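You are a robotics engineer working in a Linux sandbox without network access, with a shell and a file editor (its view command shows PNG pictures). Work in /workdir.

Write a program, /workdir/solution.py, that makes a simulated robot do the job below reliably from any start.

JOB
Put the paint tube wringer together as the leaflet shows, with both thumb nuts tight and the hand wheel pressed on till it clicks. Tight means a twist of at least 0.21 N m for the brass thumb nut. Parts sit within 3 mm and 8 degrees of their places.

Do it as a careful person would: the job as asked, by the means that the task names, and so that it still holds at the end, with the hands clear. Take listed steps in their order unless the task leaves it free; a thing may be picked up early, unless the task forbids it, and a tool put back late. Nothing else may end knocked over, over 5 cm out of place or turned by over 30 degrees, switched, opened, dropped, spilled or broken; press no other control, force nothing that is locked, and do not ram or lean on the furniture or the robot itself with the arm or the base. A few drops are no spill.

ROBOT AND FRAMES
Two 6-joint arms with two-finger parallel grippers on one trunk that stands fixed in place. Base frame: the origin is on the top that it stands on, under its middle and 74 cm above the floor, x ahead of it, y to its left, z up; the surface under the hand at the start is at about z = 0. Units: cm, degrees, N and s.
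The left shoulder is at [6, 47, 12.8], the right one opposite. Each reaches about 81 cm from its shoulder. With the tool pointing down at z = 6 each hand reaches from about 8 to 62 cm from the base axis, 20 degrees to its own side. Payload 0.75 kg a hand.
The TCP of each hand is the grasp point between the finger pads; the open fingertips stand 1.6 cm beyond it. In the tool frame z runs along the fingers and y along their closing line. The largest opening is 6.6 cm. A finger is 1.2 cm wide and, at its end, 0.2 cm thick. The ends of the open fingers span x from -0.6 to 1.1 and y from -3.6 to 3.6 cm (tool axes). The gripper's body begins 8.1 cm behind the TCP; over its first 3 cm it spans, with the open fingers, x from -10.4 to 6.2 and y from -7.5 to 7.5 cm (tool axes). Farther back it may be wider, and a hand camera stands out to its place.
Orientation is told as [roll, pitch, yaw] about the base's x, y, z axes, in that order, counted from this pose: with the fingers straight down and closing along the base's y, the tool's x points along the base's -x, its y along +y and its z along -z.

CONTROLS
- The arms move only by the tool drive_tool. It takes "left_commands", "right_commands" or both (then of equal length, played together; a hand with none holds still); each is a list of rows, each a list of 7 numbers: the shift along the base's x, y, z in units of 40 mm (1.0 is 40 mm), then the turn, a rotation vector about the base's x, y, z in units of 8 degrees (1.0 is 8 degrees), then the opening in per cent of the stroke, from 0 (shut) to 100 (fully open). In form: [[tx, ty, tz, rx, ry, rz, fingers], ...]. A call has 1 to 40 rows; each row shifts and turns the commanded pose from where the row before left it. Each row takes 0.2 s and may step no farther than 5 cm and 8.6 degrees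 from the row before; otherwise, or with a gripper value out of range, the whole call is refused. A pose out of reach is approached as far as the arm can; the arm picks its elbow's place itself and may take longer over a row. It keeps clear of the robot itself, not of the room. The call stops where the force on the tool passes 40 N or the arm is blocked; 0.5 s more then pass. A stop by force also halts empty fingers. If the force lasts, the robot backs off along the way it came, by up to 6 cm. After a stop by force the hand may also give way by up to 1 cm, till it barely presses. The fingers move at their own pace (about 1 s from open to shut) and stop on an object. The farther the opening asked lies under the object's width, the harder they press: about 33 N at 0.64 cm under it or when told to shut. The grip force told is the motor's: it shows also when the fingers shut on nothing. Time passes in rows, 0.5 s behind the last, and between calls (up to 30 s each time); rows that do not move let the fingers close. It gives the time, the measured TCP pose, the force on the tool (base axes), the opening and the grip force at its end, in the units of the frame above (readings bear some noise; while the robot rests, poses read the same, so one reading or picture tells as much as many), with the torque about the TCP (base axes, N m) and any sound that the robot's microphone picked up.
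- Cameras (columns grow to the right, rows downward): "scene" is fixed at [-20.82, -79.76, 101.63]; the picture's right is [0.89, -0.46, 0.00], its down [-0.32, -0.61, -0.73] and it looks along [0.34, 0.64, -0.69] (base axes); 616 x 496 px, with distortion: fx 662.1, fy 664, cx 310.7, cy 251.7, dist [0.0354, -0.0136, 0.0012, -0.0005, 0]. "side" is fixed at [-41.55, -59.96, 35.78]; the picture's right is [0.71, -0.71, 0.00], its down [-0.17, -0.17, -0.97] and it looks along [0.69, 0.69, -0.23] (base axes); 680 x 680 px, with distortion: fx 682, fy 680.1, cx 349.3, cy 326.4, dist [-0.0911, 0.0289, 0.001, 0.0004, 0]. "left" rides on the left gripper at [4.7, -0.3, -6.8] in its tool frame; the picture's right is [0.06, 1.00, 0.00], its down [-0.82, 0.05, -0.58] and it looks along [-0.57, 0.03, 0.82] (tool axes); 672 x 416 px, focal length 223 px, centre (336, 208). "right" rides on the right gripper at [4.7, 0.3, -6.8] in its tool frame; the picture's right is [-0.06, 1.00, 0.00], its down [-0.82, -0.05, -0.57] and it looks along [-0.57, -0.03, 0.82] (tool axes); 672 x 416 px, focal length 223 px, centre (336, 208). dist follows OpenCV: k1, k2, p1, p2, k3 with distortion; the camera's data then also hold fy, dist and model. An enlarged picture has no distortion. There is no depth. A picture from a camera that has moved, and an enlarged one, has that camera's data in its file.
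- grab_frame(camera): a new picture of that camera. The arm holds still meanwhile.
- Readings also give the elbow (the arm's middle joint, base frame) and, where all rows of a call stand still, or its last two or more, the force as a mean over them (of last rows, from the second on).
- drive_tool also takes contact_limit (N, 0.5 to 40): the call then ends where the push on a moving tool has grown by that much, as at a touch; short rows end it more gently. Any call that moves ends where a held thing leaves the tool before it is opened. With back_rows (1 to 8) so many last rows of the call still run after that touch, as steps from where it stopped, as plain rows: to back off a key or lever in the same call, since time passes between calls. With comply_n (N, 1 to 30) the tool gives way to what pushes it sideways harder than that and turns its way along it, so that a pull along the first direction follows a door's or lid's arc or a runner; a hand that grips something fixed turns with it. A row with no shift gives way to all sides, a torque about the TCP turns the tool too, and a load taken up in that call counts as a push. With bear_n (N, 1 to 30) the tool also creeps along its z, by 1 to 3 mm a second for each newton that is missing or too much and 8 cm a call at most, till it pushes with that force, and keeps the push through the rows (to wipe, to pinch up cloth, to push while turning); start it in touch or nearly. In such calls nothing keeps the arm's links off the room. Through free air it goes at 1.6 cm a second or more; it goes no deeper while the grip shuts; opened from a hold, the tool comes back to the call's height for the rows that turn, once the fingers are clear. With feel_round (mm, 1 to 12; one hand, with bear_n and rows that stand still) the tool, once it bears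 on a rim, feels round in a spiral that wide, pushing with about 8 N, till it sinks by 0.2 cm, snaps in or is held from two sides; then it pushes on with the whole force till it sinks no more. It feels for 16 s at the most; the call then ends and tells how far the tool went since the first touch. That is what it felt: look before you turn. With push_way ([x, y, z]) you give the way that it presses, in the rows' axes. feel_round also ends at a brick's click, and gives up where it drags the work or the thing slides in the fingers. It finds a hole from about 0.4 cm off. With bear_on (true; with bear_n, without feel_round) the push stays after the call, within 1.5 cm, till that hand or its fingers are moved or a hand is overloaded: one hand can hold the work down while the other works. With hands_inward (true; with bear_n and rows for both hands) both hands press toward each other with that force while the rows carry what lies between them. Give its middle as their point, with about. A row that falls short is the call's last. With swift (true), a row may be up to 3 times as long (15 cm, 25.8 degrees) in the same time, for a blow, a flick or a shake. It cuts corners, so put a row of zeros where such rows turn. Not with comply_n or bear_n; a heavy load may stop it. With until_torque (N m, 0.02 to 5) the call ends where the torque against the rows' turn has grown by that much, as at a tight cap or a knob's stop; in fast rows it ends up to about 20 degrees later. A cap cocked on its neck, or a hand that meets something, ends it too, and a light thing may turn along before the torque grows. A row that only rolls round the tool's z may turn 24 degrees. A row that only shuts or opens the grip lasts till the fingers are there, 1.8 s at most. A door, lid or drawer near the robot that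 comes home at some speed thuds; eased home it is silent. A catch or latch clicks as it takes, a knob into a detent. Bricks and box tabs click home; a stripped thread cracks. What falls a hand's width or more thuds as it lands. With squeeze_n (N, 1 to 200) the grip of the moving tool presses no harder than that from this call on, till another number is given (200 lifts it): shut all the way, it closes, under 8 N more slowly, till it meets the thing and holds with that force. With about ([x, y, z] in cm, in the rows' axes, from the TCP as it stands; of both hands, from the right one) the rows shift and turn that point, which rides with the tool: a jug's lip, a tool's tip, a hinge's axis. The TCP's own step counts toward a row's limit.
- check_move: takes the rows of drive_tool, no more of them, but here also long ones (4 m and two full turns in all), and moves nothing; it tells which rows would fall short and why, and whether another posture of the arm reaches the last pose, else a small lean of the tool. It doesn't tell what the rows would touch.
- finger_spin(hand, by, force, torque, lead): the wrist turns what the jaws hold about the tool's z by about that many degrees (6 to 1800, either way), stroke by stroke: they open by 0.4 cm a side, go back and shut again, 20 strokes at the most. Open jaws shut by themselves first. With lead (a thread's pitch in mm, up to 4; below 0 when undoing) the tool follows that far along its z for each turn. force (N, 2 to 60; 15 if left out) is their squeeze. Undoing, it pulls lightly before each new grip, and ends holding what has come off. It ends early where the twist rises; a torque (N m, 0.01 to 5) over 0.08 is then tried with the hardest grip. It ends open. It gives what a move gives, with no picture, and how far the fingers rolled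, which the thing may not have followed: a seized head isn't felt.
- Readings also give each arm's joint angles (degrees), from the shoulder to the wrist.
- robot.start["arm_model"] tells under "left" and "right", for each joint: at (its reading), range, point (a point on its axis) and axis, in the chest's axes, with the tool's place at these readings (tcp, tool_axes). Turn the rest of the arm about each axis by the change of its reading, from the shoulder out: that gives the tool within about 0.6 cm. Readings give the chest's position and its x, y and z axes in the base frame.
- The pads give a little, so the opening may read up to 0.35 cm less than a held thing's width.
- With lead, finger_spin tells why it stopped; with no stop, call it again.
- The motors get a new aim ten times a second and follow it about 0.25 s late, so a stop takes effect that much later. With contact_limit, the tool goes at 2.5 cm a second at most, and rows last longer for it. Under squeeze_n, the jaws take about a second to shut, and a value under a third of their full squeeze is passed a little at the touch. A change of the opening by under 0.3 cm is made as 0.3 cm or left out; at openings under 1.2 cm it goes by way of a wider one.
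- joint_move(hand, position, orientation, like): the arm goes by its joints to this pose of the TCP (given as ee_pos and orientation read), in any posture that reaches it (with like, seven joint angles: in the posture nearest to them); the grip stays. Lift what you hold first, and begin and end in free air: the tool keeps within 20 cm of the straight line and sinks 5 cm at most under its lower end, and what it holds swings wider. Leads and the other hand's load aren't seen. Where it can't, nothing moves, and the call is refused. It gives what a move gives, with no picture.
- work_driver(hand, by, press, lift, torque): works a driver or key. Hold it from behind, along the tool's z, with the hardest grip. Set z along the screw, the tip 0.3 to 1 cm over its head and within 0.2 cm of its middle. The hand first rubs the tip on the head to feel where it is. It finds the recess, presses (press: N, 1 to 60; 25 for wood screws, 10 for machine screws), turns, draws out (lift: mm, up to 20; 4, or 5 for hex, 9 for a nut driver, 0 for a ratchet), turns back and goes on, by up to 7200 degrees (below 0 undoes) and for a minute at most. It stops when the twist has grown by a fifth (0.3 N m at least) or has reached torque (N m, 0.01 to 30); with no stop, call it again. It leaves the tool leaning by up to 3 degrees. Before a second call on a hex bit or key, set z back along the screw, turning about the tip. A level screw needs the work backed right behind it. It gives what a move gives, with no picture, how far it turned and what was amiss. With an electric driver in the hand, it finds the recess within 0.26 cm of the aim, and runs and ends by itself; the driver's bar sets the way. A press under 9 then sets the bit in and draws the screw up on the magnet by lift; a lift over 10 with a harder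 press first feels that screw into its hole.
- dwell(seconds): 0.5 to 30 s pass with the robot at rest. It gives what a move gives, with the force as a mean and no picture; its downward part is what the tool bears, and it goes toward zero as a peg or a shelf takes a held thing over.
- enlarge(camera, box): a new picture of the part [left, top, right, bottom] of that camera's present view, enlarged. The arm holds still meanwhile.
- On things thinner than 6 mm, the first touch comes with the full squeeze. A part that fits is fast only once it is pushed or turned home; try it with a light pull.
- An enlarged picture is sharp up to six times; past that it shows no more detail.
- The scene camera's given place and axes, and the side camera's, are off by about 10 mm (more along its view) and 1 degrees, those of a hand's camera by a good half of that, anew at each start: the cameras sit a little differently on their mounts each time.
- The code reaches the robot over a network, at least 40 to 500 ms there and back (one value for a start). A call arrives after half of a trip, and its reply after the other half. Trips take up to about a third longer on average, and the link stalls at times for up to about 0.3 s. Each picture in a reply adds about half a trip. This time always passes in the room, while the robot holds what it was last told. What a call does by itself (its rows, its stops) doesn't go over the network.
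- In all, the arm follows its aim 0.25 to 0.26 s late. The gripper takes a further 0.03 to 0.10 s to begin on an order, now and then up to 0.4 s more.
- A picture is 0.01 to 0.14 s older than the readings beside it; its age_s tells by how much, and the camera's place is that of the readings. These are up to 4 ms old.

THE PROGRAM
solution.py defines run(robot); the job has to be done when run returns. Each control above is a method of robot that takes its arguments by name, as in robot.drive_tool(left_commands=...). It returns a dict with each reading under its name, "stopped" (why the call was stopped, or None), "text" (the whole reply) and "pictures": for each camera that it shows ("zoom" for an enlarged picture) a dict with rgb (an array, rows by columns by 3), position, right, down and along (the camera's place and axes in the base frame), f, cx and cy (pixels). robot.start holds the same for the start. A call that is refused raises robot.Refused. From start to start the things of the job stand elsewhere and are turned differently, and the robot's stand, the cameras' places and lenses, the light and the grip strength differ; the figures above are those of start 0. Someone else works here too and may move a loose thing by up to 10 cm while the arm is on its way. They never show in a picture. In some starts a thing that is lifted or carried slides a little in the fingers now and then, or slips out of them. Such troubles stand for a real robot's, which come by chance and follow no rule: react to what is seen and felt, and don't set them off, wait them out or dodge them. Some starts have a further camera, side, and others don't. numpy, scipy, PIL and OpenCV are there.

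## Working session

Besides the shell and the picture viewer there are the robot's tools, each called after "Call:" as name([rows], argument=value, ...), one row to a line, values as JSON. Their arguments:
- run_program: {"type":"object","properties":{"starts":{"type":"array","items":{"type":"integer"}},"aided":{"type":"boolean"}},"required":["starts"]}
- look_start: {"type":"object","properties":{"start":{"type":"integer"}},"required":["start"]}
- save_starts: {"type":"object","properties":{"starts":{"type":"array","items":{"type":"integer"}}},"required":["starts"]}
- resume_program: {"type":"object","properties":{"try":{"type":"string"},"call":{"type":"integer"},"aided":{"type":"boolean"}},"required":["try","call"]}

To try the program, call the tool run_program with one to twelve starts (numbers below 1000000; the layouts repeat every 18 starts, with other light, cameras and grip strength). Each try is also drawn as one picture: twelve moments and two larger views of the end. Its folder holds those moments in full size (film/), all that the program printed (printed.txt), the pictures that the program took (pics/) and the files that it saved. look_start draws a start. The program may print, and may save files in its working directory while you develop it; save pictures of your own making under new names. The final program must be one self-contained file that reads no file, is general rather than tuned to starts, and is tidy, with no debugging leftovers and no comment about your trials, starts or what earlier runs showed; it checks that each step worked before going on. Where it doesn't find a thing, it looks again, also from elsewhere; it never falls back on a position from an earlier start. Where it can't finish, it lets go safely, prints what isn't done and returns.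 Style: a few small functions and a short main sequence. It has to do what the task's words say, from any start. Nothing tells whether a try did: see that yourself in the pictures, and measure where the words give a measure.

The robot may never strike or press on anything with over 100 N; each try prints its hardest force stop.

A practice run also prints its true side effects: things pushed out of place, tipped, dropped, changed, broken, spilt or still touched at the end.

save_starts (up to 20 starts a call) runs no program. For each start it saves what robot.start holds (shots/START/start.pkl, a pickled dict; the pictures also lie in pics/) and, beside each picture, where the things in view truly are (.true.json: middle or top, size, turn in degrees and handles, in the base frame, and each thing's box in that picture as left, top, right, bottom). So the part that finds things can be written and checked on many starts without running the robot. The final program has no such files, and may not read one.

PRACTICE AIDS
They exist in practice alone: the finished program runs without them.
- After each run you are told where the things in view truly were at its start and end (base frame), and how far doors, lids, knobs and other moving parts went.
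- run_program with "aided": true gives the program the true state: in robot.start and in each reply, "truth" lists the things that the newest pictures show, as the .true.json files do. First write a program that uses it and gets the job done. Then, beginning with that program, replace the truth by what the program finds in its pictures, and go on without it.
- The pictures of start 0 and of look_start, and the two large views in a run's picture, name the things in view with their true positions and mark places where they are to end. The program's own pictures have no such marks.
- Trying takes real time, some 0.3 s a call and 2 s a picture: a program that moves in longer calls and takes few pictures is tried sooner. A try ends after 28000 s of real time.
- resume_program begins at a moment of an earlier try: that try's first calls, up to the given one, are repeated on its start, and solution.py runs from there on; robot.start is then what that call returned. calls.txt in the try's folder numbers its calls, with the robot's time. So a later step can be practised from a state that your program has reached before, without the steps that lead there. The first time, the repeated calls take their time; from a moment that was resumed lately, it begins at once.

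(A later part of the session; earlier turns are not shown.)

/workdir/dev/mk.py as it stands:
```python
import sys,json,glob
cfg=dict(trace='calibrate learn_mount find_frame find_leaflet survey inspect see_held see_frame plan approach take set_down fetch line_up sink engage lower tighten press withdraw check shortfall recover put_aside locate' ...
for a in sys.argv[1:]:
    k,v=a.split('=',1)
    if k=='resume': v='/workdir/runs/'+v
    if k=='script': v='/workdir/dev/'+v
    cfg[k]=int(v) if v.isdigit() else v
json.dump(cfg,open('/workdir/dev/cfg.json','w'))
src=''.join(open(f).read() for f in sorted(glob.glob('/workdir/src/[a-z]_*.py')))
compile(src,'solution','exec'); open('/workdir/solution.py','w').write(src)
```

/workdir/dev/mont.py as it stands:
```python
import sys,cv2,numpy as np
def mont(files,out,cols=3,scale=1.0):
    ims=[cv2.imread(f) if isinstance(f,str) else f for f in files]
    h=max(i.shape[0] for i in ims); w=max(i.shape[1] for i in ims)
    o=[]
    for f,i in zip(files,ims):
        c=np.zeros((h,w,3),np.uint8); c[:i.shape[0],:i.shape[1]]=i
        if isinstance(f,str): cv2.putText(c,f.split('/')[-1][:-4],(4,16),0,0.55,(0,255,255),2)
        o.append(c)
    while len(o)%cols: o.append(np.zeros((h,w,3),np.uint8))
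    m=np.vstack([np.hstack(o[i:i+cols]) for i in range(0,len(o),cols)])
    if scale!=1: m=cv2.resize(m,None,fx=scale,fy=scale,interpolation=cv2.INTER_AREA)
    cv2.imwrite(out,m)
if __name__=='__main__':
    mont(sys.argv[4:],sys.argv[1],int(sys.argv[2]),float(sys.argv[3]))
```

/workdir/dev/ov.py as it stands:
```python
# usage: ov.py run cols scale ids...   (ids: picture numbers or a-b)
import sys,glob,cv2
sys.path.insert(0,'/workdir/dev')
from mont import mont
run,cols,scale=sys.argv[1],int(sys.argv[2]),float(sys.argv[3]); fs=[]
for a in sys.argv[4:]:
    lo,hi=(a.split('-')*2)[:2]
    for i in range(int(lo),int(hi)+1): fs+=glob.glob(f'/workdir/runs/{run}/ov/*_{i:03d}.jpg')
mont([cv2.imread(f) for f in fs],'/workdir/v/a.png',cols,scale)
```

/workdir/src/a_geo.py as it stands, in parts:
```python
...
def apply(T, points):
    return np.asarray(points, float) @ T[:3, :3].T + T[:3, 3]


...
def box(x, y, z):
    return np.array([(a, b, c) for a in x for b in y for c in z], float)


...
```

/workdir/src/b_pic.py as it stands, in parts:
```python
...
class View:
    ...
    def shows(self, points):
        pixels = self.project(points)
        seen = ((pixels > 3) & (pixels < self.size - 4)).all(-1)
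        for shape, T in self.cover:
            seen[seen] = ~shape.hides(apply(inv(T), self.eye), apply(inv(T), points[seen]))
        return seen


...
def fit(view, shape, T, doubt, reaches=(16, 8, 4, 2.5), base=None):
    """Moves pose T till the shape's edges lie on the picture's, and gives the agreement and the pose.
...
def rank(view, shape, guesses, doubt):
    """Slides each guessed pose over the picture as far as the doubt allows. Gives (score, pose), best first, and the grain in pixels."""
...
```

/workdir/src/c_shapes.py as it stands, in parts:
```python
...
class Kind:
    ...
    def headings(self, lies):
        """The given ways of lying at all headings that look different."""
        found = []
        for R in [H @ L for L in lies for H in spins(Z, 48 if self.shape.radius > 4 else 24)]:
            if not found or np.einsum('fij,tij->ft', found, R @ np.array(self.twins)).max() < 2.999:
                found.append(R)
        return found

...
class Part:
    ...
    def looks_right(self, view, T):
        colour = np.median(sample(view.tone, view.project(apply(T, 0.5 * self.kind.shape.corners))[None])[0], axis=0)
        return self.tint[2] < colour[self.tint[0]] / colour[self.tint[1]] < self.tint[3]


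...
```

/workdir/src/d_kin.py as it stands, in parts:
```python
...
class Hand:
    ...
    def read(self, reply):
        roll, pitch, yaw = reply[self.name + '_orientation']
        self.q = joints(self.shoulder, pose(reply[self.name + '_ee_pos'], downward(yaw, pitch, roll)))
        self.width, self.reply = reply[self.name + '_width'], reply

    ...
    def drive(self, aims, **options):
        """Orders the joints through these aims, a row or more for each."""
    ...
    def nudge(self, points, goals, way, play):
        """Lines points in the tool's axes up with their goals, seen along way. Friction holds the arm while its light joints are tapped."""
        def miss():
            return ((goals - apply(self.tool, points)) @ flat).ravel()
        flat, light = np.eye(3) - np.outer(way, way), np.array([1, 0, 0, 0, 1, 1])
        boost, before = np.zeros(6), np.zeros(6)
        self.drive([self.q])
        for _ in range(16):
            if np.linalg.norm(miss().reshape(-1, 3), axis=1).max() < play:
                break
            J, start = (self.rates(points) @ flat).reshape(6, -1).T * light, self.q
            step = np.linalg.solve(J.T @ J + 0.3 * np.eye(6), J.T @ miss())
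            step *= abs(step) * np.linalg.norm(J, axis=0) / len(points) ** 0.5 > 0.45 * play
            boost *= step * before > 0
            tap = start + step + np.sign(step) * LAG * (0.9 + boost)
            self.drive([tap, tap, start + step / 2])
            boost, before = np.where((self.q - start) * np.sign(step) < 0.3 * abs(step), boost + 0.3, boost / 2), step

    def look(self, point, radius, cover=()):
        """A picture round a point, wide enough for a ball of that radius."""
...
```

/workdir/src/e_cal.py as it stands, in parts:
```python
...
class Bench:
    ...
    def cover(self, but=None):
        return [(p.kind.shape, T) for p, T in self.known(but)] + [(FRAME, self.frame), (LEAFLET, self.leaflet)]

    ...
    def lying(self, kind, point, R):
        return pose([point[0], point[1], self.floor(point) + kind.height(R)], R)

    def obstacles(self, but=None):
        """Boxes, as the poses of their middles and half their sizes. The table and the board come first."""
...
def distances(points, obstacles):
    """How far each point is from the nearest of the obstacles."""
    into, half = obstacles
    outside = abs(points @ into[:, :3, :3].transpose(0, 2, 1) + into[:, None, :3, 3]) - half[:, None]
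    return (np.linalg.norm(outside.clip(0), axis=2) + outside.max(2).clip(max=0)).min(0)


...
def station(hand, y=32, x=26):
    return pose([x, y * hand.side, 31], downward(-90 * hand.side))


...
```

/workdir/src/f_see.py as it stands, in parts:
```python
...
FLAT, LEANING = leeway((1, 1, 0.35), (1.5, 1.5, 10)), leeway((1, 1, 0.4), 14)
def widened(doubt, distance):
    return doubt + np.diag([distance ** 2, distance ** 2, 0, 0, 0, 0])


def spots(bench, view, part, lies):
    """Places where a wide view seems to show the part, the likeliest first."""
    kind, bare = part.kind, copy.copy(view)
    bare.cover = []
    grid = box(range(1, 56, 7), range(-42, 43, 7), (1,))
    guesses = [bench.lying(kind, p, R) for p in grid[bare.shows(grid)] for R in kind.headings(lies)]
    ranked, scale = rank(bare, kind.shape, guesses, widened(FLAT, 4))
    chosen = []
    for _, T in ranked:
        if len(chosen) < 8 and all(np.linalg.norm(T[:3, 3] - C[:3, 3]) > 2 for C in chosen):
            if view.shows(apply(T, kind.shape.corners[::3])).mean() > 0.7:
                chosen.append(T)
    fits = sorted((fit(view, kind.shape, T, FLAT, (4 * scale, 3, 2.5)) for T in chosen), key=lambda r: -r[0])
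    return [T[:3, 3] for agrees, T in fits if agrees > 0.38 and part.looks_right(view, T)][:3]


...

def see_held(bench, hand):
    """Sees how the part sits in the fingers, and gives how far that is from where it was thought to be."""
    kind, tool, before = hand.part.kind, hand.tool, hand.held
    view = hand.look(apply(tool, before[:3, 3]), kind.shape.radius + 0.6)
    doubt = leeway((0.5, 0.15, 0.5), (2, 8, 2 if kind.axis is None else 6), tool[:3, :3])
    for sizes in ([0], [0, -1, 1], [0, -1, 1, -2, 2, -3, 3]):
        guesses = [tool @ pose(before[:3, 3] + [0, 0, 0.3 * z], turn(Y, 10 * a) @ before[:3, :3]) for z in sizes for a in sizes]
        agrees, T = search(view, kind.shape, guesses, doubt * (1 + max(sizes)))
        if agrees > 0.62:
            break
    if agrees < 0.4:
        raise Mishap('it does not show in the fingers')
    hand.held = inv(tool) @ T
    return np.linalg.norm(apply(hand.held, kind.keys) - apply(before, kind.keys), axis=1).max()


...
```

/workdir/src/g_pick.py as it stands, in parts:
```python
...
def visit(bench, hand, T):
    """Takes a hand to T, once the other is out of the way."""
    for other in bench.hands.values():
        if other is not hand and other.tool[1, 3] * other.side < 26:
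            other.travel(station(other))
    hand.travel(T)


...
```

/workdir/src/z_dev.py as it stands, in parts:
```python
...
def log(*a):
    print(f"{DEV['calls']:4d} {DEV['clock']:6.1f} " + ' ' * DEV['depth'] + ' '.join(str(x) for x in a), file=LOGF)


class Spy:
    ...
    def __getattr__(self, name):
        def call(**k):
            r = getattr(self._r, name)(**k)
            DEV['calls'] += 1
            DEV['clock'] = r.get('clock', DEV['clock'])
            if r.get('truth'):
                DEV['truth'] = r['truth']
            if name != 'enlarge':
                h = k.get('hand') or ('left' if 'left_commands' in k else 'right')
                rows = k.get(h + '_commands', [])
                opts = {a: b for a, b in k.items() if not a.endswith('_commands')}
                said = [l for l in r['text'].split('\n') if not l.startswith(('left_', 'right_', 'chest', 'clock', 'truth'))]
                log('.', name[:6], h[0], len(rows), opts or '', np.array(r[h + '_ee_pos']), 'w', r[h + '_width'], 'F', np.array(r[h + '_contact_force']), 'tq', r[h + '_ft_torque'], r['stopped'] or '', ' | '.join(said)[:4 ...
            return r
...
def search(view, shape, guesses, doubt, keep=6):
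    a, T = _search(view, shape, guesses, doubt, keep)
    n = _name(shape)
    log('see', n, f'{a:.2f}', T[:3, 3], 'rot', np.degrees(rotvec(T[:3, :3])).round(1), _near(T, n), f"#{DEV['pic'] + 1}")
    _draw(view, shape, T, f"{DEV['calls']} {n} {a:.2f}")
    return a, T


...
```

View /workdir/v/a.png

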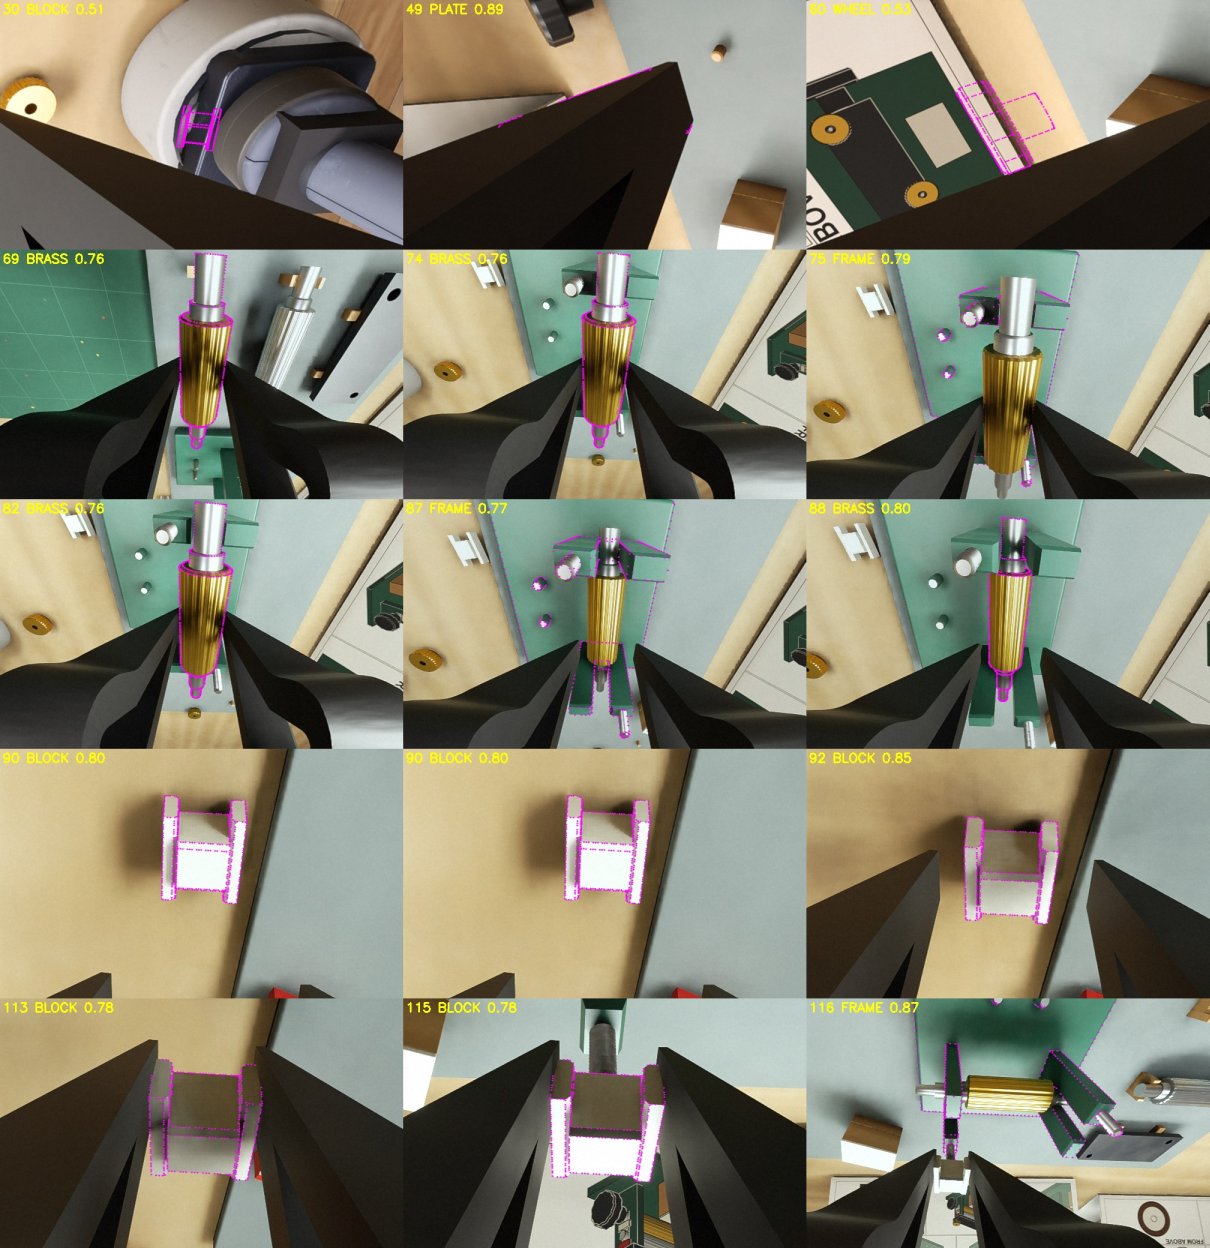

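```bash
cd /workdir && python3 - <<'EOF'
import re
def sub(f,a,b):
    s=open(f).read(); assert s.count(a)==1,(f,a,s.count(a)); open(f,'w').write(s.replace(a,b))
sub('src/d_kin.py','''        boost, before = np.zeros(6), np.zeros(6)
        self.drive([self.q])''','''        boost, before, rest = np.zeros(6), np.zeros(6), self.q
        self.drive([rest])''')
sub('src/d_kin.py',"reshape(6, -1).T * light, self.q\n","reshape(6, -1).T * light, np.where(light, self.q, rest)\n")
s=open('src/f_see.py').read()
a=s.index('def spots'); b=s.index('def see_held')
s=s[:a]+'''def could_lie(bench, view, part, T):
    """Whether the part could lie at T: mostly in view, of the right colour, and not inside something else."""
    into, half = bench.obstacles(part)
    clear = distances(T[None, :3, 3], (into[2:], half[2:]))[0] > 0.3
    return clear and view.shows(apply(T, part.kind.shape.points[::9])).mean() > 0.55 and part.looks_right(view, T)


def spots(bench, view, part, lies):
    """Places where a wide view seems to show the part, the likeliest first."""
    kind, bare = part.kind, copy.copy(view)
    bare.cover = []
    grid = box(range(1, 56, 7), range(-42, 43, 7), (1,))
    guesses = [bench.lying(kind, p, R) for p in grid[bare.shows(grid)] for R in kind.headings(lies)]
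    ranked, scale = rank(bare, kind.shape, guesses, widened(FLAT, 4))
    chosen = []
    for _, T in ranked[:300]:
        if len(chosen) < 8 and all(np.linalg.norm(T[:3, 3] - C[:3, 3]) > 2 for C in chosen) and could_lie(bench, view, part, T):
            chosen.append(T)
    fits = sorted((fit(view, kind.shape, T, FLAT, (4 * scale, 3, 2.5)) for T in chosen), key=lambda r: -r[0])
    return [T[:3, 3] for agrees, T in fits if agrees > 0.4 and could_lie(bench, view, part, T)][:3]


def inspect(bench, hand, part, spot, reach=1.2, least=0.5):
    """Looks closely at a spot. If the part lies there, however it may be turned, its pose is noted."""
    kind = part.kind
    view = hand.look(spot, kind.shape.radius + reach, bench.cover(part))
    found = [search(view, kind.shape, [bench.lying(kind, spot, R) for R in kind.headings(lies)], widened(doubt, reach))
             for lies, doubt in ((kind.rests, FLAT), (kind.leans + kind.rests[:1], LEANING))]
    agrees, T = found[found[1][0] > found[0][0] + 0.03]
    part.pose = T if agrees > least and could_lie(bench, view, part, T) else None
    return part.pose is not None


def survey(bench, parts):
    """Looks over the table, from more and more places, till these parts are found."""
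    left, right = bench.hands.values()
    first = [(left, 32, 26), (right, 14, 26), (right, 30, 30), (left, 14, 22)]
    again = [(hand, y, x) for y, x in ((22, 38), (20, 18), (6, 30), (36, 22)) for hand in (right, left)]
    for n, (hand, y, x) in enumerate(first + again):
        missing = [part for part in parts if part.pose is None]
        if not missing:
            return
        visit(bench, hand, station(hand, y, x))
        view = hand.look(apply(hand.tool, [-6, 0, 31]), 18)
        for part in missing:
            view.cover[1:] = bench.cover(part)
            lies = part.kind.rests[:1] + part.kind.leans[:1] if n < len(first) else part.kind.rests + part.kind.leans
            any(inspect(bench, hand, part, spot, least=0.6 - 0.008 * n) for spot in spots(bench, view, part, lies))


'''+s[b:]
open('src/f_see.py','w').write(s)
sub('src/z_dev.py',"l.startswith(('left_', 'right_', 'chest', 'clock', 'truth'))","l.startswith(('left', 'right', 'chest', 'clock', 'truth'))")
sub('dev/mk.py',' shortfall','')
EOF
cat > dev/lg.sh <<'EOF'
#!/bin/bash
# lg.sh run from to [all]
awk -v a=${2:-0} -v b=${3:-99999} '$1>=a && $1<=b' /workdir/runs/$1/log.txt | if [ -z "$4" ]; then grep -v '^ *[0-9]* *[0-9.]* *\. drive' | grep -v '> see_\|> plan\|> approach\|< inspect\|> survey\|> line_up\|< approach\|< take\|< fetch'; else cat; fi | sed 's/  */ /g' | cut -c1-220
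EOF
chmod +x dev/lg.sh; python3 dev/mk.py stop=8
```

```text
(no output)
```

Call:
run_program(starts=[0,2], aided=true)

```text
start 0: the program ran to its end; ended at 148 s after 46 calls; force stops 0; side effects: none; picture: runs/016_start0/film.png
truly, at the start (base frame, cm): brass roller middle [25.0, 28.2, 2.4], turned -54.0 degrees; steel roller middle [31.5, 29.0, 2.4], turned -55.0 degrees; white spacer block middle [19.7, 12.4, 0.7], turned 11.0 degrees; red pressure block middle [22.6, -14.8, 1.3], turned -112.0 degrees; white spacer block middle [19.5, -9.8, 0.7], turned -176.0 degrees; red pressure block middle [17.2, -24.1, 0.7], turned 146.0 degrees; bridge plate middle [39.5, 29.0, 1.8], turned -90.0 degrees; tube bed middle [39.4, -4.3, 3.0], turned -109.0 degrees; brass thumb nut middle [10.3, 0.6, 0.7], turned -158.0 degrees; brass thumb nut middle [31.5, -20.9, 1.3], turned 115.0 degrees; hand wheel middle [47.0, -21.3, 1.7], turned 150.0 degrees; wringer frame middle [29.0, 9.0, 6.5], turned -90.0 degrees; wringer board middle [33.0, 9.0, 1.3], turned -90.0 degrees; wringer leaflet middle [58.6, 6.8, 13.3], turned -88.0 degrees
truly, at the end (base frame, cm): brass roller middle [25.0, 28.2, 2.4], turned -54.0 degrees; steel roller middle [31.5, 29.0, 2.4], turned -55.0 degrees; white spacer block middle [19.7, 12.4, 0.7], turned 11.0 degrees; red pressure block middle [22.6, -14.8, 1.3], turned -112.0 degrees; white spacer block middle [19.5, -9.8, 0.7], turned -176.0 degrees; red pressure block middle [17.2, -24.1, 0.7], turned 146.0 degrees; bridge plate middle [39.5, 29.0, 1.8], turned -90.0 degrees; tube bed middle [39.4, -4.3, 3.0], turned -109.0 degrees; brass thumb nut middle [10.3, 0.6, 0.7], turned -158.0 degrees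; brass thumb nut middle [31.5, -20.9, 1.3], turned 115.0 degrees; hand wheel middle [47.0, -21.3, 1.7], turned 150.0 degrees; wringer frame middle [29.0, 9.0, 6.5], turned -90.0 degrees; wringer board middle [33.0, 9.0, 1.3], turned -90.0 degrees
^^^^^^^^^^
  File "solution.py", line 1235, in g
    r = f(*a, **k)
  File "solution.py", line 966, in approach
    hand, grip, P, later = plan(bench, part)
                           ~~~~^^^^^^^^^^^^^
  File "solution.py", line 1235, in g
    r = f(*a, **k)
  File "solution.py", line 960, in plan
    raise Mishap('no hand can take it as it lies')
<run_path>.Mishap: no hand can take it as it lies

start 2: the program ran to its end; ended at 332 s after 173 calls; force stops 0; side effects: none; picture: runs/016_start2/film.png
truly, at the start (base frame, cm): brass roller middle [20.0, 23.2, 2.4], turned -56.0 degrees; steel roller middle [26.5, 24.0, 2.4], turned -58.0 degrees; white spacer block middle [28.2, -10.9, 1.3], turned 5.0 degrees; red pressure block middle [22.3, -33.0, 0.7], turned -173.0 degrees; white spacer block middle [24.3, 15.7, 1.3], turned 107.0 degrees; red pressure block middle [7.2, -23.2, 0.7], turned -146.0 degrees; bridge plate middle [34.5, 24.0, 1.8], turned -90.0 degrees; tube bed middle [37.8, 11.4, 3.0], turned -95.0 degrees; brass thumb nut middle [6.7, -7.9, 0.7], turned -59.0 degrees; brass thumb nut middle [25.7, -28.0, 0.8], turned -71.0 degrees; hand wheel middle [36.2, -20.3, 2.1], turned -85.0 degrees; wringer frame middle [24.0, 4.0, 6.5], turned -90.0 degrees; wringer board middle [28.0, 4.0, 1.3], turned -90.0 degrees; wringer leaflet middle [54.3, 2.4, 13.3], turned -84.0 degrees; saucer leaflet middle [57.9, 51.5, 13.3], turned -90.0 degrees
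truly, at the end (base frame, cm): brass roller middle [25.9, 3.2, 5.8], turned -88.0 degrees; steel roller middle [26.5, 24.0, 2.4], turned -60.0 degrees; white spacer block middle [28.2, -10.9, 1.3], turned 5.0 degrees; red pressure block middle [22.3, -33.0, 0.7], turned -173.0 degrees; white spacer block middle [26.0, -0.4, 7.1], turned -90.0 degrees; red pressure block middle [7.2, -23.2, 0.7], turned -146.0 degrees; bridge plate middle [34.5, 24.0, 1.8], turned -90.0 degrees; tube bed middle [37.8, 11.4, 3.0], turned -95.0 degrees; brass thumb nut middle [6.7, -7.9, 0.7], turned -59.0 degrees; brass thumb nut middle [25.7, -28.0, 0.8], turned -71.0 degrees; hand wheel middle [36.2, -20.3, 2.1], turned -85.0 degrees; wringer frame middle [24.0, 4.0, 6.5], turned -90.0 degrees; wringer board middle [28.0, 4.0, 1.3], turned -90.0 degrees; wringer leaflet middle [54.3, 2.4, 13.3], turned -84.0 degrees
^^^^^^^^^^
  File "solution.py", line 1235, in g
    r = f(*a, **k)
  File "solution.py", line 966, in approach
    hand, grip, P, later = plan(bench, part)
                           ~~~~^^^^^^^^^^^^^
  File "solution.py", line 1235, in g
    r = f(*a, **k)
  File "solution.py", line 960, in plan
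    raise Mishap('no hand can take it as it lies')
<run_path>.Mishap: no hand can take it as it lies
```

```bash
cd /workdir; dev/lg.sh 016_start0 24 46 | head -70; echo; dev/lg.sh 016_start2 100 200 | head -70
```

```text
 24 73.6 see LEAFLET 0.84 [58.36 7.42 -0.06] rot [-1.2 0.5 4.7] true [58.6, 6.8, 13.3] yaw -88.0 tilt 0 #9
 27 81.1 > inspect left brass roller [25.01 29.12 2.17]
 28 81.1 see BRASS 0.73 [25.11 29.1 2.32] rot [-0.9 0. 0.4] true [25.0, 28.2, 2.4] yaw -54.0 tilt 90 #10
 28 81.1 see BRASS 0.73 [25.11 29.1 2.32] rot [-1. -3.3 0.5] true [25.0, 28.2, 2.4] yaw -54.0 tilt 90 #11
 28 81.1 > inspect left white spacer block [20.02 12.85 1.28]
 29 81.1 see BLOCK 0.70 [19.97 12.63 1.05] rot [ -0.1 0.4 101.5] true [19.7, 12.4, 0.7] yaw 11.0 tilt 0 #12
 29 81.1 see BLOCK 0.70 [19.98 12.64 1.07] rot [ -0.1 0.6 101.5] true [19.7, 12.4, 0.7] yaw 11.0 tilt 0 #13
 29 81.1 > inspect left white spacer block [31.84 30.68 1.51]
 30 81.1 see BLOCK 0.52 [32. 31.08 1.34] rot [-0.2 -0.1 90.7] true [19.7, 12.4, 0.7] yaw 11.0 tilt 0 #14
 30 81.1 see BLOCK 0.63 [32.09 30.92 1.12] rot [-22.3 8. 87.8] true [19.7, 12.4, 0.7] yaw 11.0 tilt 0 #15
 30 81.1 > inspect left steel roller [31.59 29.15 2.05]
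 31 81.1 see STEEL 0.67 [31.64 29.15 2.34] rot [-0.4 -0.1 0.3] true [31.5, 29.0, 2.4] yaw -55.0 tilt 90 #16
 31 81.1 see STEEL 0.67 [31.64 29.15 2.32] rot [-0.6 -3.7 0.2] true [31.5, 29.0, 2.4] yaw -55.0 tilt 90 #17
 31 81.1 > inspect left bridge plate [39.69 29.22 1.44]
 32 81.1 see PLATE 0.79 [39.72 29.19 1.45] rot [-0.9 -0.9 0. ] true [39.5, 29.0, 1.8] yaw -90.0 tilt 0 #18
 32 81.1 see PLATE 0.79 [39.73 29.19 1.43] rot [-1. -1. -0.] true [39.5, 29.0, 1.8] yaw -90.0 tilt 0 #19
 32 81.1 > inspect left thumb nut [10.46 0.37 0.56]
 33 81.1 see NUT 0.81 [10.56 0.64 0.78] rot [0.6 0.2 0.4] true [10.3, 0.6, 0.7] yaw -158.0 tilt 0 #20
 33 81.1 see NUT 0.81 [10.56 0.65 0.79] rot [0.7 0.3 0.5] true [10.3, 0.6, 0.7] yaw -158.0 tilt 0 #21
 33 81.1 > inspect left thumb nut [36.81 25.76 1.7 ]
 34 81.1 see NUT 0.27 [36.65 25.83 1.77] rot [ 76. -58.7 -58.2] true [10.3, 0.6, 0.7] yaw -158.0 tilt 0 #22
 34 81.1 see NUT 0.34 [36.56 25.82 2.03] rot [49.5 49.4 81.8] true [10.3, 0.6, 0.7] yaw -158.0 tilt 0 #23
 34 81.1 > inspect left tube bed [23.16 29.61 3.93]
 35 81.1 see BED 0.44 [23.16 29.47 4.06] rot [ -1.3 -126.1 -126.6] true [39.4, -4.3, 3.0] yaw -109.0 tilt 0 #24
 35 81.1 see BED 0.63 [23.09 29.37 3.03] rot [2.4 7.1 0.4] true [39.4, -4.3, 3.0] yaw -109.0 tilt 0 #25
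 37 120.4 > inspect right red pressure block [ 22.75 -14.82 1.09]
 38 120.4 see BLOCK 0.82 [ 22.77 -14.9 1.43] rot [ -0.3 -2.3 157.9] true [22.6, -14.8, 1.3] yaw -112.0 tilt 0 #26
 38 120.4 see BLOCK 0.82 [ 22.77 -14.91 1.46] rot [ -0.3 -2.8 157.9] true [22.6, -14.8, 1.3] yaw -112.0 tilt 0 #27
 38 120.4 > inspect right thumb nut [ 31.86 -20.94 0.76]
 39 120.4 see NUT 0.70 [ 31.68 -21.05 1.25] rot [-0.3 -0. -0.9] true [31.5, -20.9, 1.3] yaw 115.0 tilt 0 #28
 39 120.4 see NUT 0.71 [ 31.68 -21.04 1.28] rot [ 0.1 -0.2 -93.7] true [31.5, -20.9, 1.3] yaw 115.0 tilt 0 #29
 39 120.4 > inspect right hand wheel [48.14 -6.79 1.76]
 40 120.4 see WHEEL 0.18 [48.06 -6.5 2.29] rot [ 57.4 -74.4 -56.1] true [47.0, -21.3, 1.7] yaw 150.0 tilt 53 #30
 40 120.4 see WHEEL 0.34 [48.76 -7.44 0.62] rot [42.2 45.6 82. ] true [47.0, -21.3, 1.7] yaw 150.0 tilt 53 #31
 40 120.4 > inspect right hand wheel [48.07 -4.47 1.73]
 41 120.4 see WHEEL 0.19 [48.12 -5.87 2.17] rot [ 59.4 -73.1 -55.6] true [47.0, -21.3, 1.7] yaw 150.0 tilt 53 #32
 41 120.4 see WHEEL 0.35 [48.58 -4.99 0.73] rot [40.9 46.9 78.7] true [47.0, -21.3, 1.7] yaw 150.0 tilt 53 #33
 41 120.4 > inspect right hand wheel [ 48.41 -11.22 1.4 ]
 42 120.4 see WHEEL 0.16 [48.24 -9.89 2.24] rot [ 58.6 -74.1 -56.7] true [47.0, -21.3, 1.7] yaw 150.0 tilt 53 #34
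 42 120.4 see WHEEL 0.30 [47.98 -9.83 1.79] rot [44.3 42.8 83.2] true [47.0, -21.3, 1.7] yaw 150.0 tilt 53 #35
 44 141.5 > inspect right red pressure block [ 17.21 -24.15 0.59]
 45 141.5 see BLOCK 0.81 [ 17.3 -24.2 0.78] rot [ 0.8 0.2 56.3] true [17.2, -24.1, 0.7] yaw 146.0 tilt 0 #36
 45 141.5 see BLOCK 0.81 [ 17.3 -24.2 0.78] rot [ 1. 0.2 56.3] true [17.2, -24.1, 0.7] yaw 146.0 tilt 0 #37
 45 141.5 > inspect right hand wheel [ 47.18 -21.2 1.57]
 46 141.5 see WHEEL 0.24 [ 46.05 -22.27 2.72] rot [90.1 -9. 14.3] true [47.0, -21.3, 1.7] yaw 150.0 tilt 53 #38
 46 141.5 see WHEEL 0.67 [ 47.08 -21.29 1.92] rot [35.8 46.3 78.6] true [47.0, -21.3, 1.7] yaw 150.0 tilt 53 #39
 46 141.5 < survey None cpu 59.8
 46 141.5 CHECKPOINT before brass roller
 46 141.5 > fetch brass roller
 46 141.5 > take brass roller
 46 141.5 ! plan no hand can take it as it lies
 46 141.5 ! approach no hand can take it as it lies
 46 141.5 ! take no hand can take it as it lies
 46 141.5 ! fetch no hand can take it as it lies
 46 141.5 Traceback (most recent call last):
 46 141.5 END real 275

 101 235.3 see BLOCK 0.77 [24.42 15.94 5.56] rot [ 0.7 -0.8 -162.1] true [24.3, 15.7, 5.5] yaw 108.0 tilt 0 #66
 101 235.3 < see_held 0.03 cpu 0.1
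 101 235.3 > set_down left [10. 6. 0.77]
 103 240.9 see BLOCK 0.80 [11.53 6.99 17.51] rot [ -5.3 -11.4 -66.8] true [11.4, 6.7, 17.5] yaw -157.0 tilt 12 #67
 103 240.9 < see_held 0.01 cpu 0.1
 106 248.2 > inspect left white spacer block [10.16 6.29 1.13]
 107 248.2 see BLOCK 0.75 [10.32 6.01 0.72] rot [ -0.3 -0.4 119.8] true [10.2, 5.8, 0.7] yaw -151.0 tilt 0 #68
 107 248.2 see BLOCK 0.75 [10.32 6.01 0.72] rot [ -0.3 -0.4 119.8] true [10.2, 5.8, 0.7] yaw -151.0 tilt 0 #69
 107 248.2 < set_down None cpu 2.1
 107 248.2 > take white spacer block
 107 248.2 < plan (left,grip(w1.75 z[-0.26 0. -0.97] p[0.31 0. 1.16] True),[10.32 6.01 0.72],None) cpu 0.3
 108 252.2 > inspect left white spacer block [10.32 6.01 0.72]
 109 252.2 see BLOCK 0.76 [10.32 6.02 0.74] rot [ -0.4 -0.6 119.6] true [10.2, 5.8, 0.7] yaw -151.0 tilt 0 #70
 109 252.2 see BLOCK 0.76 [10.33 6.01 0.76] rot [ -0.4 -0.7 119.6] true [10.2, 5.8, 0.7] yaw -151.0 tilt 0 #71
 111 256.2 see BLOCK 0.69 [10.32 6.02 0.72] rot [ -0.5 -0. 119.7] true [10.2, 5.8, 0.7] yaw -151.0 tilt 0 #72
 115 261.3 nudge [ 0.22 -0.9 -0.24] -> [-0.06 0.04 0.02] 4 calls
 119 266.3 see BLOCK 0.72 [10.47 5.88 4.66] rot [ 0.9 -1.1 -60.4] true [10.4, 5.6, 4.7] yaw -151.0 tilt 1 #73
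 119 266.3 < see_held 0.03 cpu 0.1
 119 266.3 CHECKPOINT holding white spacer block
 121 272.0 see BLOCK 0.79 [26.4 -0.44 13.1 ] rot [ 1. -0.2 0.9] true [26.3, -0.7, 13.1] yaw -89.0 tilt 1 #74
 121 272.0 < see_held 0.01 cpu 0.1
 122 272.0 see FRAME 0.81 [24.17 4.23 -0.01] rot [ 0. -0.1 0.3] true [24.0, 4.0, 6.5] yaw -90.0 tilt 0 #75
 122 272.0 > engage left
 124 274.2 see BLOCK 0.79 [26.15 -0.22 11.72] rot [ 0.2 -0.1 0.3] true [26.0, -0.5, 11.7] yaw -90.0 tilt 0 #76
 124 274.2 < see_held 0.00 cpu 0.1
 125 274.2 see FRAME 0.84 [24.19 4.25 0. ] rot [-0.1 -0.2 0.3] true [24.0, 4.0, 6.5] yaw -90.0 tilt 0 #77
 142 296.3 nudge [-0.03 -0.01 -0. -0.03 -0.01 -0. ] -> [ 0.01 0.36 -0. 0.01 0.37 -0. ] 17 calls
 142 296.3 > sink left 0.86
 143 297.8 > sink left 0.89
 145 299.3 see BLOCK 0.82 [26.04 -0.55 11. ] rot [-1.8 -1. -0. ] true [25.9, -0.8, 11.0] yaw -90.0 tilt 2 #78
 145 299.3 < see_held 0.01 cpu 0.1
 147 300.9 see BLOCK 0.82 [25.97 -0.11 11.85] rot [-0.5 -0.4 0.4] true [25.8, -0.4, 11.8] yaw -90.0 tilt 1 #79
 147 300.9 < see_held 0.01 cpu 0.1
 148 300.9 see FRAME 0.84 [24.19 4.23 -0.02] rot [-0.1 -0.2 0.3] true [24.0, 4.0, 6.5] yaw -90.0 tilt 0 #80
 165 323.1 nudge [ 0.15 -0.12 0. 0.15 -0.13 0. ] -> [ 0.03 -0.05 0. 0.03 0.01 0. ] 17 calls
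 165 323.1 > sink left 1.38
 166 324.6 > sink left 0.88
 168 326.1 see BLOCK 0.73 [26.13 -0.21 10.51] rot [-0.4 -2.7 -1.9] true [26.0, -0.5, 10.5] yaw -92.0 tilt 1 #81
 168 326.1 < see_held 0.11 cpu 0.1
 168 326.1 > lower left
 169 328.2 > withdraw left [-0.32 -0.01 -0.95]
 171 331.2 > check left white spacer block
 172 331.2 see FRAME 0.83 [24.15 4.23 0.01] rot [-0. -0.1 0.3] true [24.0, 4.0, 6.5] yaw -90.0 tilt 0 #82
 173 331.2 see BLOCK 0.87 [26.07 -0.21 7.16] rot [-0.3 -0.2 0.3] true [26.0, -0.4, 7.1] yaw -90.0 tilt 0 #83
 173 331.2 CHECKPOINT before white spacer block
 173 331.2 > fetch white spacer block
 173 331.2 > take white spacer block
 173 331.2 ! plan no hand can take it as it lies
 173 331.2 ! approach no hand can take it as it lies
 173 331.2 ! take no hand can take it as it lies
 173 331.2 ! fetch no hand can take it as it lies
 173 331.2 Traceback (most recent call last):
 173 331.2 END real 629
```

```bash
cd /workdir && dev/lg.sh 016_start2 24 100 | grep -v 'see BRASS\|see FRAME' | head -60; dev/lg.sh 016_start2 123 166 all | grep drive | cut -c1-120; python3 dev/ov.py 016_start0 3 0.6 15 25 39 31 12 27
```

```text
 24 72.2 < calibrate None cpu 12.1
 24 72.2 > find_leaflet 
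 26 78.0 see LEAFLET 0.80 [54.74 3.95 0.03] rot [-0.4 0.3 6.5] true [54.3, 2.4, 13.3] yaw -84.0 tilt 0 #9
 29 85.8 > inspect left brass roller [20.03 23.96 1.96]
 30 85.8 > inspect left white spacer block [24.54 15.85 1.91]
 31 85.8 see BLOCK 0.70 [24.52 15.82 1.54] rot [-0.5 -0.1 17.3] true [24.3, 15.7, 1.3] yaw 107.0 tilt 0 #12
 31 85.8 see BLOCK 0.70 [24.52 15.83 1.55] rot [-0.6 -0.1 17.3] true [24.3, 15.7, 1.3] yaw 107.0 tilt 0 #13
 31 85.8 > inspect left white spacer block [27.01 25.87 1.58]
 32 85.8 see BLOCK 0.65 [27.05 25.93 2.58] rot [-0.9 -1.2 90.2] true [24.3, 15.7, 1.3] yaw 107.0 tilt 0 #14
 32 85.8 see BLOCK 0.68 [27.05 26.12 2.58] rot [ 28.4 25.7 -86. ] true [24.3, 15.7, 1.3] yaw 107.0 tilt 0 #15
 32 85.8 > inspect left steel roller [26.57 23.87 1.66]
 33 85.8 see STEEL 0.67 [26.71 24.1 2.56] rot [-0.3 -0.2 0.2] true [26.5, 24.0, 2.4] yaw -58.0 tilt 90 #16
 33 85.8 see STEEL 0.67 [26.71 24.09 2.55] rot [-0.4 -8.2 0.3] true [26.5, 24.0, 2.4] yaw -58.0 tilt 90 #17
 33 85.8 > inspect left bridge plate [50.37 36.35 0.58]
 34 85.8 see PLATE 0.47 [50.92 36.93 0.06] rot [-1.5 -2.6 -0.4] true [34.5, 24.0, 1.8] yaw -90.0 tilt 0 #18
 34 85.8 see PLATE 0.51 [50.9 36.98 0.16] rot [-8.2 -4.2 -4.1] true [34.5, 24.0, 1.8] yaw -90.0 tilt 0 #19
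 34 85.8 > inspect left bridge plate [48.35 20.88 0.33]
 35 85.8 see PLATE 0.60 [48.38 20.79 0.47] rot [ 131.2 -119. -0.2] true [34.5, 24.0, 1.8] yaw -90.0 tilt 0 #20
 35 85.8 see PLATE 0.56 [48.71 20.59 0.47] rot [-15.4 8.3 96.9] true [34.5, 24.0, 1.8] yaw -90.0 tilt 0 #21
 35 85.8 > inspect left bridge plate [34.84 24.77 1.03]
 36 85.8 see PLATE 0.74 [34.72 24.11 1.87] rot [-0.5 -0.3 0.1] true [34.5, 24.0, 1.8] yaw -90.0 tilt 0 #22
 36 85.8 see PLATE 0.73 [35.02 23.83 0.92] rot [ -1.7 -10.4 0. ] true [34.5, 24.0, 1.8] yaw -90.0 tilt 0 #23
 36 85.8 > inspect left thumb nut [38.67 13.63 1.37]
 37 85.8 see NUT 0.41 [40.19 13.26 1.82] rot [ 81.9 -44. -44.1] true [6.7, -7.9, 0.7] yaw -59.0 tilt 0 #24
 37 85.8 see NUT 0.50 [39.14 12.75 1.91] rot [56.8 -3.8 -2. ] true [6.7, -7.9, 0.7] yaw -59.0 tilt 0 #25
 37 85.8 > inspect left thumb nut [38.67 13.63 1.37]
 38 85.8 see NUT 0.39 [40.04 13.48 1.91] rot [ 81.8 -43.9 -44.1] true [6.7, -7.9, 0.7] yaw -59.0 tilt 0 #26
 38 85.8 see NUT 0.30 [38.54 13.8 1.84] rot [ 0.5 -12.7 -135.4] true [6.7, -7.9, 0.7] yaw -59.0 tilt 0 #27
 38 85.8 > inspect left tube bed [38.01 11.58 2.99]
 39 85.8 see BED 0.86 [38.11 11.41 2.97] rot [ -0.4 1. 174.8] true [37.8, 11.4, 3.0] yaw -95.0 tilt 0 #28
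 39 85.8 see BED 0.86 [38.11 11.41 2.97] rot [-0.7 -0.3 -5.2] true [37.8, 11.4, 3.0] yaw -95.0 tilt 0 #29
 39 85.8 > inspect left hand wheel [42.81 17.36 1.71]
 40 85.8 see WHEEL 0.38 [44.58 17.16 1.58] rot [1.9 0. 1.8] true [36.2, -20.3, 2.1] yaw -85.0 tilt 0 #30
 40 85.8 see WHEEL 0.41 [45.07 16.16 1.88] rot [ 19.4 -66.8 -138.8] true [36.2, -20.3, 2.1] yaw -85.0 tilt 0 #31
 40 85.8 > inspect left hand wheel [18.33 20.78 1.66]
 41 85.8 see WHEEL 0.41 [19.77 22.42 2.58] rot [83.2 61.1 79.8] true [36.2, -20.3, 2.1] yaw -85.0 tilt 0 #32
 41 85.8 see WHEEL 0.34 [19.84 21.96 2.03] rot [ 26.2 -46.8 -81.7] true [36.2, -20.3, 2.1] yaw -85.0 tilt 0 #33
 41 85.8 > inspect left hand wheel [44.54 7.05 1.68]
 42 85.8 see WHEEL 0.36 [46.3 5.12 2.61] rot [89.4 37. 57.1] true [36.2, -20.3, 2.1] yaw -85.0 tilt 0 #34
 42 85.8 see WHEEL 0.31 [44.8 7.04 1.98] rot [46.8 23.8 80.8] true [36.2, -20.3, 2.1] yaw -85.0 tilt 0 #35
 44 137.8 > inspect right thumb nut [ 6.66 -7.77 0.4 ]
 45 137.8 see NUT 0.83 [ 6.83 -7.97 0.7 ] rot [ 0.1 0. -0.4] true [6.7, -7.9, 0.7] yaw -59.0 tilt 0 #36
 45 137.8 see NUT 0.83 [ 6.84 -7.98 0.72] rot [ 0. 0. -138.] true [6.7, -7.9, 0.7] yaw -59.0 tilt 0 #37
 45 137.8 > inspect right thumb nut [ 28. -11.29 1.49]
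 46 137.8 see NUT 0.42 [ 28.49 -10.81 1.98] rot [ 73.6 -67.5 -64.3] true [25.7, -28.0, 0.8] yaw -71.0 tilt 6 #38
 46 137.8 see NUT 0.29 [ 27.96 -11.44 1.12] rot [ -5.3 37.7 159.9] true [25.7, -28.0, 0.8] yaw -71.0 tilt 6 #39
 46 137.8 > inspect right thumb nut [19.5 -3.37 2.92]
 47 137.8 see NUT 0.42 [18.93 -2.62 0.96] rot [ 0.2 -1. 5.4] true [6.7, -7.9, 0.7] yaw -59.0 tilt 0 #40
 47 137.8 see NUT 0.32 [19.04 -3.05 1.63] rot [ 10.7 53.4 143.1] true [6.7, -7.9, 0.7] yaw -59.0 tilt 0 #41
 47 137.8 > inspect right thumb nut [29.16 -3.16 3.01]
 48 137.8 see NUT 0.37 [30.93 -1.57 3.46] rot [ 71.5 -71.4 -67.8] true [6.7, -7.9, 0.7] yaw -59.0 tilt 0 #42
 48 137.8 see NUT 0.28 [29.07 -3.58 3.08] rot [ 7. -49.1 -141.8] true [6.7, -7.9, 0.7] yaw -59.0 tilt 0 #43
 48 137.8 > inspect right hand wheel [ 36.5 -20.01 2.06]
 49 137.8 see WHEEL 0.86 [ 36.42 -20.12 2.07] rot [-0.1 0.1 20.6] true [36.2, -20.3, 2.1] yaw -85.0 tilt 0 #44
 49 137.8 see WHEEL 0.86 [ 36.42 -20.12 2.07] rot [-0. 0.1 -9.3] true [36.2, -20.3, 2.1] yaw -85.0 tilt 0 #45
 51 159.4 > inspect right red pressure block [ 7.36 -23.1 0.69]
 52 159.4 see BLOCK 0.83 [ 7.53 -23.15 0.98] rot [ 0.2 0.1 124.9] true [7.2, -23.2, 0.7] yaw -146.0 tilt 0 #46
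 52 159.4 see BLOCK 0.83 [ 7.54 -23.16 0.99] rot [ 0.2 0.1 124.9] true [7.2, -23.2, 0.7] yaw -146.0 tilt 0 #47
 52 159.4 > inspect right red pressure block [ 22.67 -32.76 0.65]
 53 159.4 see BLOCK 0.85 [ 22.73 -32.74 0.83] rot [ 0.5 0. 97.3] true [22.3, -33.0, 0.7] yaw -173.0 tilt 0 #48
 123 274.2 . drive_ l 4 [26.05 -0.28 13.04] w 1.63 F [ 10.7 -19.4 2.5] tq [0.21, 0.04, -0.05] 
 126 275.9 . drive_ l 1 [25.98 -0.35 12.76] w 1.63 F [ 9.4 -16.6 2.9] tq [0.12, 0.11, -0.05] 
 127 277.1 . drive_ l 3 [26.07 -0.54 12.74] w 1.63 F [ 9.2 -15. 2.7] tq [0.18, 0.1, -0.09] 
 128 278.4 . drive_ l 3 [25.97 -0.62 12.67] w 1.63 F [ 5.6 -8.2 0.9] tq [0.11, 0.12, -0.05] 
 129 279.8 . drive_ l 3 [25.97 -0.69 12.76] w 1.63 F [ 3.2 -4.8 -0.8] tq [0.16, 0.11, -0.06] 
 130 281.0 . drive_ l 3 [26.04 -0.75 12.73] w 1.63 F [ 3.8 -5.5 0. ] tq [0.15, 0.07, -0.02] 
 131 282.4 . drive_ l 3 [26.07 -0.59 12.82] w 1.63 F [-1.9 3.6 -2.6] tq [0.24, 0.02, -0.05] 
 132 283.7 . drive_ l 3 [26.09 -0.63 12.84] w 1.63 F [ 7.3 -13. 3. ] tq [0.17, 0.14, -0.03] 
 133 284.9 . drive_ l 3 [26.04 -0.47 12.79] w 1.63 F [ 2.6 -3.5 -0.9] tq [0.16, 0.1, -0.03] 
 134 286.2 . drive_ l 3 [25.96 -0.52 12.72] w 1.63 F [-1. 3. -3.1] tq [0.01, 0.02, -0.07] 
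 135 287.5 . drive_ l 3 [26.01 -0.69 12.63] w 1.63 F [ 8.1 -14.6 2.8] tq [0.18, 0.11, -0.02] 
 136 288.7 . drive_ l 3 [26.04 -0.66 12.71] w 1.63 F [ 1.9 -0.9 -0.7] tq [0.15, -0.01, -0.06] 
 137 290.0 . drive_ l 3 [26.03 -0.63 12.74] w 1.63 F [-1.1 3.9 -2. ] tq [0.09, 0.05, -0.04] 
 138 291.3 . drive_ l 3 [26.14 -0.53 12.8 ] w 1.63 F [-1. 2.8 -3.3] tq [0.15, 0.07, -0.07] 
 139 292.5 . drive_ l 3 [26.01 -0.52 12.87] w 1.63 F [-1.3 1.4 -2.9] tq [0.2, 0.06, -0.06] 
 140 293.8 . drive_ l 3 [26.08 -0.6 12.8 ] w 1.63 F [ 9.2 -15.2 4. ] tq [0.14, 0.15, -0.09] 
 141 295.1 . drive_ l 3 [25.97 -0.61 12.82] w 1.63 F [ 0.2 0.1 -1.3] tq [0.16, 0.11, -0.07] 
 142 296.3 . drive_ l 3 [26. -0.62 12.8 ] w 1.63 F [ 2.2 -4. -0.4] tq [0.16, 0.1, -0.11] 
 143 297.8 . drive_ l 4 [25.93 -0.6 12.33] w 1.63 F [ 1.9 -0.7 5.9] tq [0.05, 0.03, 0.03] 
 144 299.3 . drive_ l 4 [25.93 -0.58 12.33] w 1.63 F [ 6.3 -7.5 14. ] tq [0.1, 0.0, -0.02] 
 146 300.9 . drive_ l 3 [25.86 -0.16 13.18] w 1.63 F [-8.7 14.7 -4.9] tq [-0.2, -0.1, 0.02] 
 149 302.6 . drive_ l 1 [25.8 -0.11 13.21] w 1.63 F [ 4.4 -5.7 1.8] tq [0.21, 0.04, -0.04] 
 150 303.9 . drive_ l 3 [25.84 -0.3 13.22] w 1.63 F [ 6.4 -12.5 3.5] tq [0.19, 0.01, -0.08] 
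 151 305.1 . drive_ l 3 [25.93 -0.19 13.43] w 1.63 F [-7.2 12.7 -4.4] tq [-0.1, -0.15, 0.04] 
 152 306.4 . drive_ l 3 [25.89 -0.23 13.54] w 1.63 F [ 0.3 1.3 -0.6] tq [-0.16, -0.16, 0.12] 
 153 307.7 . drive_ l 3 [25.85 -0.18 13.49] w 1.63 F [ 6.2 -11.3 4. ] tq [0.24, 0.03, -0.03] 
 154 308.9 . drive_ l 3 [25.9 -0.09 13.39] w 1.63 F [ 1. -1.2 -0.2] tq [-0.16, -0.16, 0.01] 
 155 310.3 . drive_ l 3 [25.82 -0.07 13.33] w 1.63 F [-3.8 8.5 -4.1] tq [-0.16, -0.11, 0.06] 
 156 311.6 . drive_ l 3 [25.92 -0.23 13.3 ] w 1.63 F [ 5.9 -9.7 2.4] tq [-0.07, -0.17, 0.05] 
 157 312.8 . drive_ l 3 [25.86 -0.18 13.3 ] w 1.63 F [-3.1 6.8 -4.1] tq [-0.16, -0.17, 0.03] 
 158 314.1 . drive_ l 3 [25.86 -0.18 13.29] w 1.63 F [-0.7 0.8 -2.1] tq [-0.14, -0.17, 0.03] 
 159 315.4 . drive_ l 3 [25.88 -0.13 13.33] w 1.63 F [-5.3 11.4 -4.4] tq [-0.13, -0.15, 0.07] 
 160 316.6 . drive_ l 3 [25.93 -0.26 13.37] w 1.63 F [ 4.3 -6.2 2.7] tq [-0.02, -0.12, 0.03] 
 161 317.9 . drive_ l 3 [25.96 -0.29 13.37] w 1.63 F [ 6.2 -10.7 3.2] tq [-0.09, -0.14, 0.04] 
 162 319.2 . drive_ l 3 [26.01 -0.18 13.38] w 1.63 F [ 2.6 -2.7 0.7] tq [0.01, -0.08, 0.0] 
 163 320.4 . drive_ l 3 [25.88 -0.36 13.33] w 1.63 F [ 5.8 -11.2 2.6] tq [-0.04, -0.12, 0.06] 
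 164 321.9 . drive_ l 3 [25.89 -0.32 13.3 ] w 1.63 F [ 5.3 -8.7 2.5] tq [0.03, -0.07, 0.0] 
 165 323.1 . drive_ l 3 [25.98 -0.24 13.31] w 1.63 F [-1. 2.1 -1.6] tq [-0.15, -0.21, 0.06] 
 166 324.6 . drive_ l 4 [25.94 -0.26 12.31] w 1.63 F [ 0.5 -0.8 3.8] tq [0.09, 0.13, -0.06] 
```

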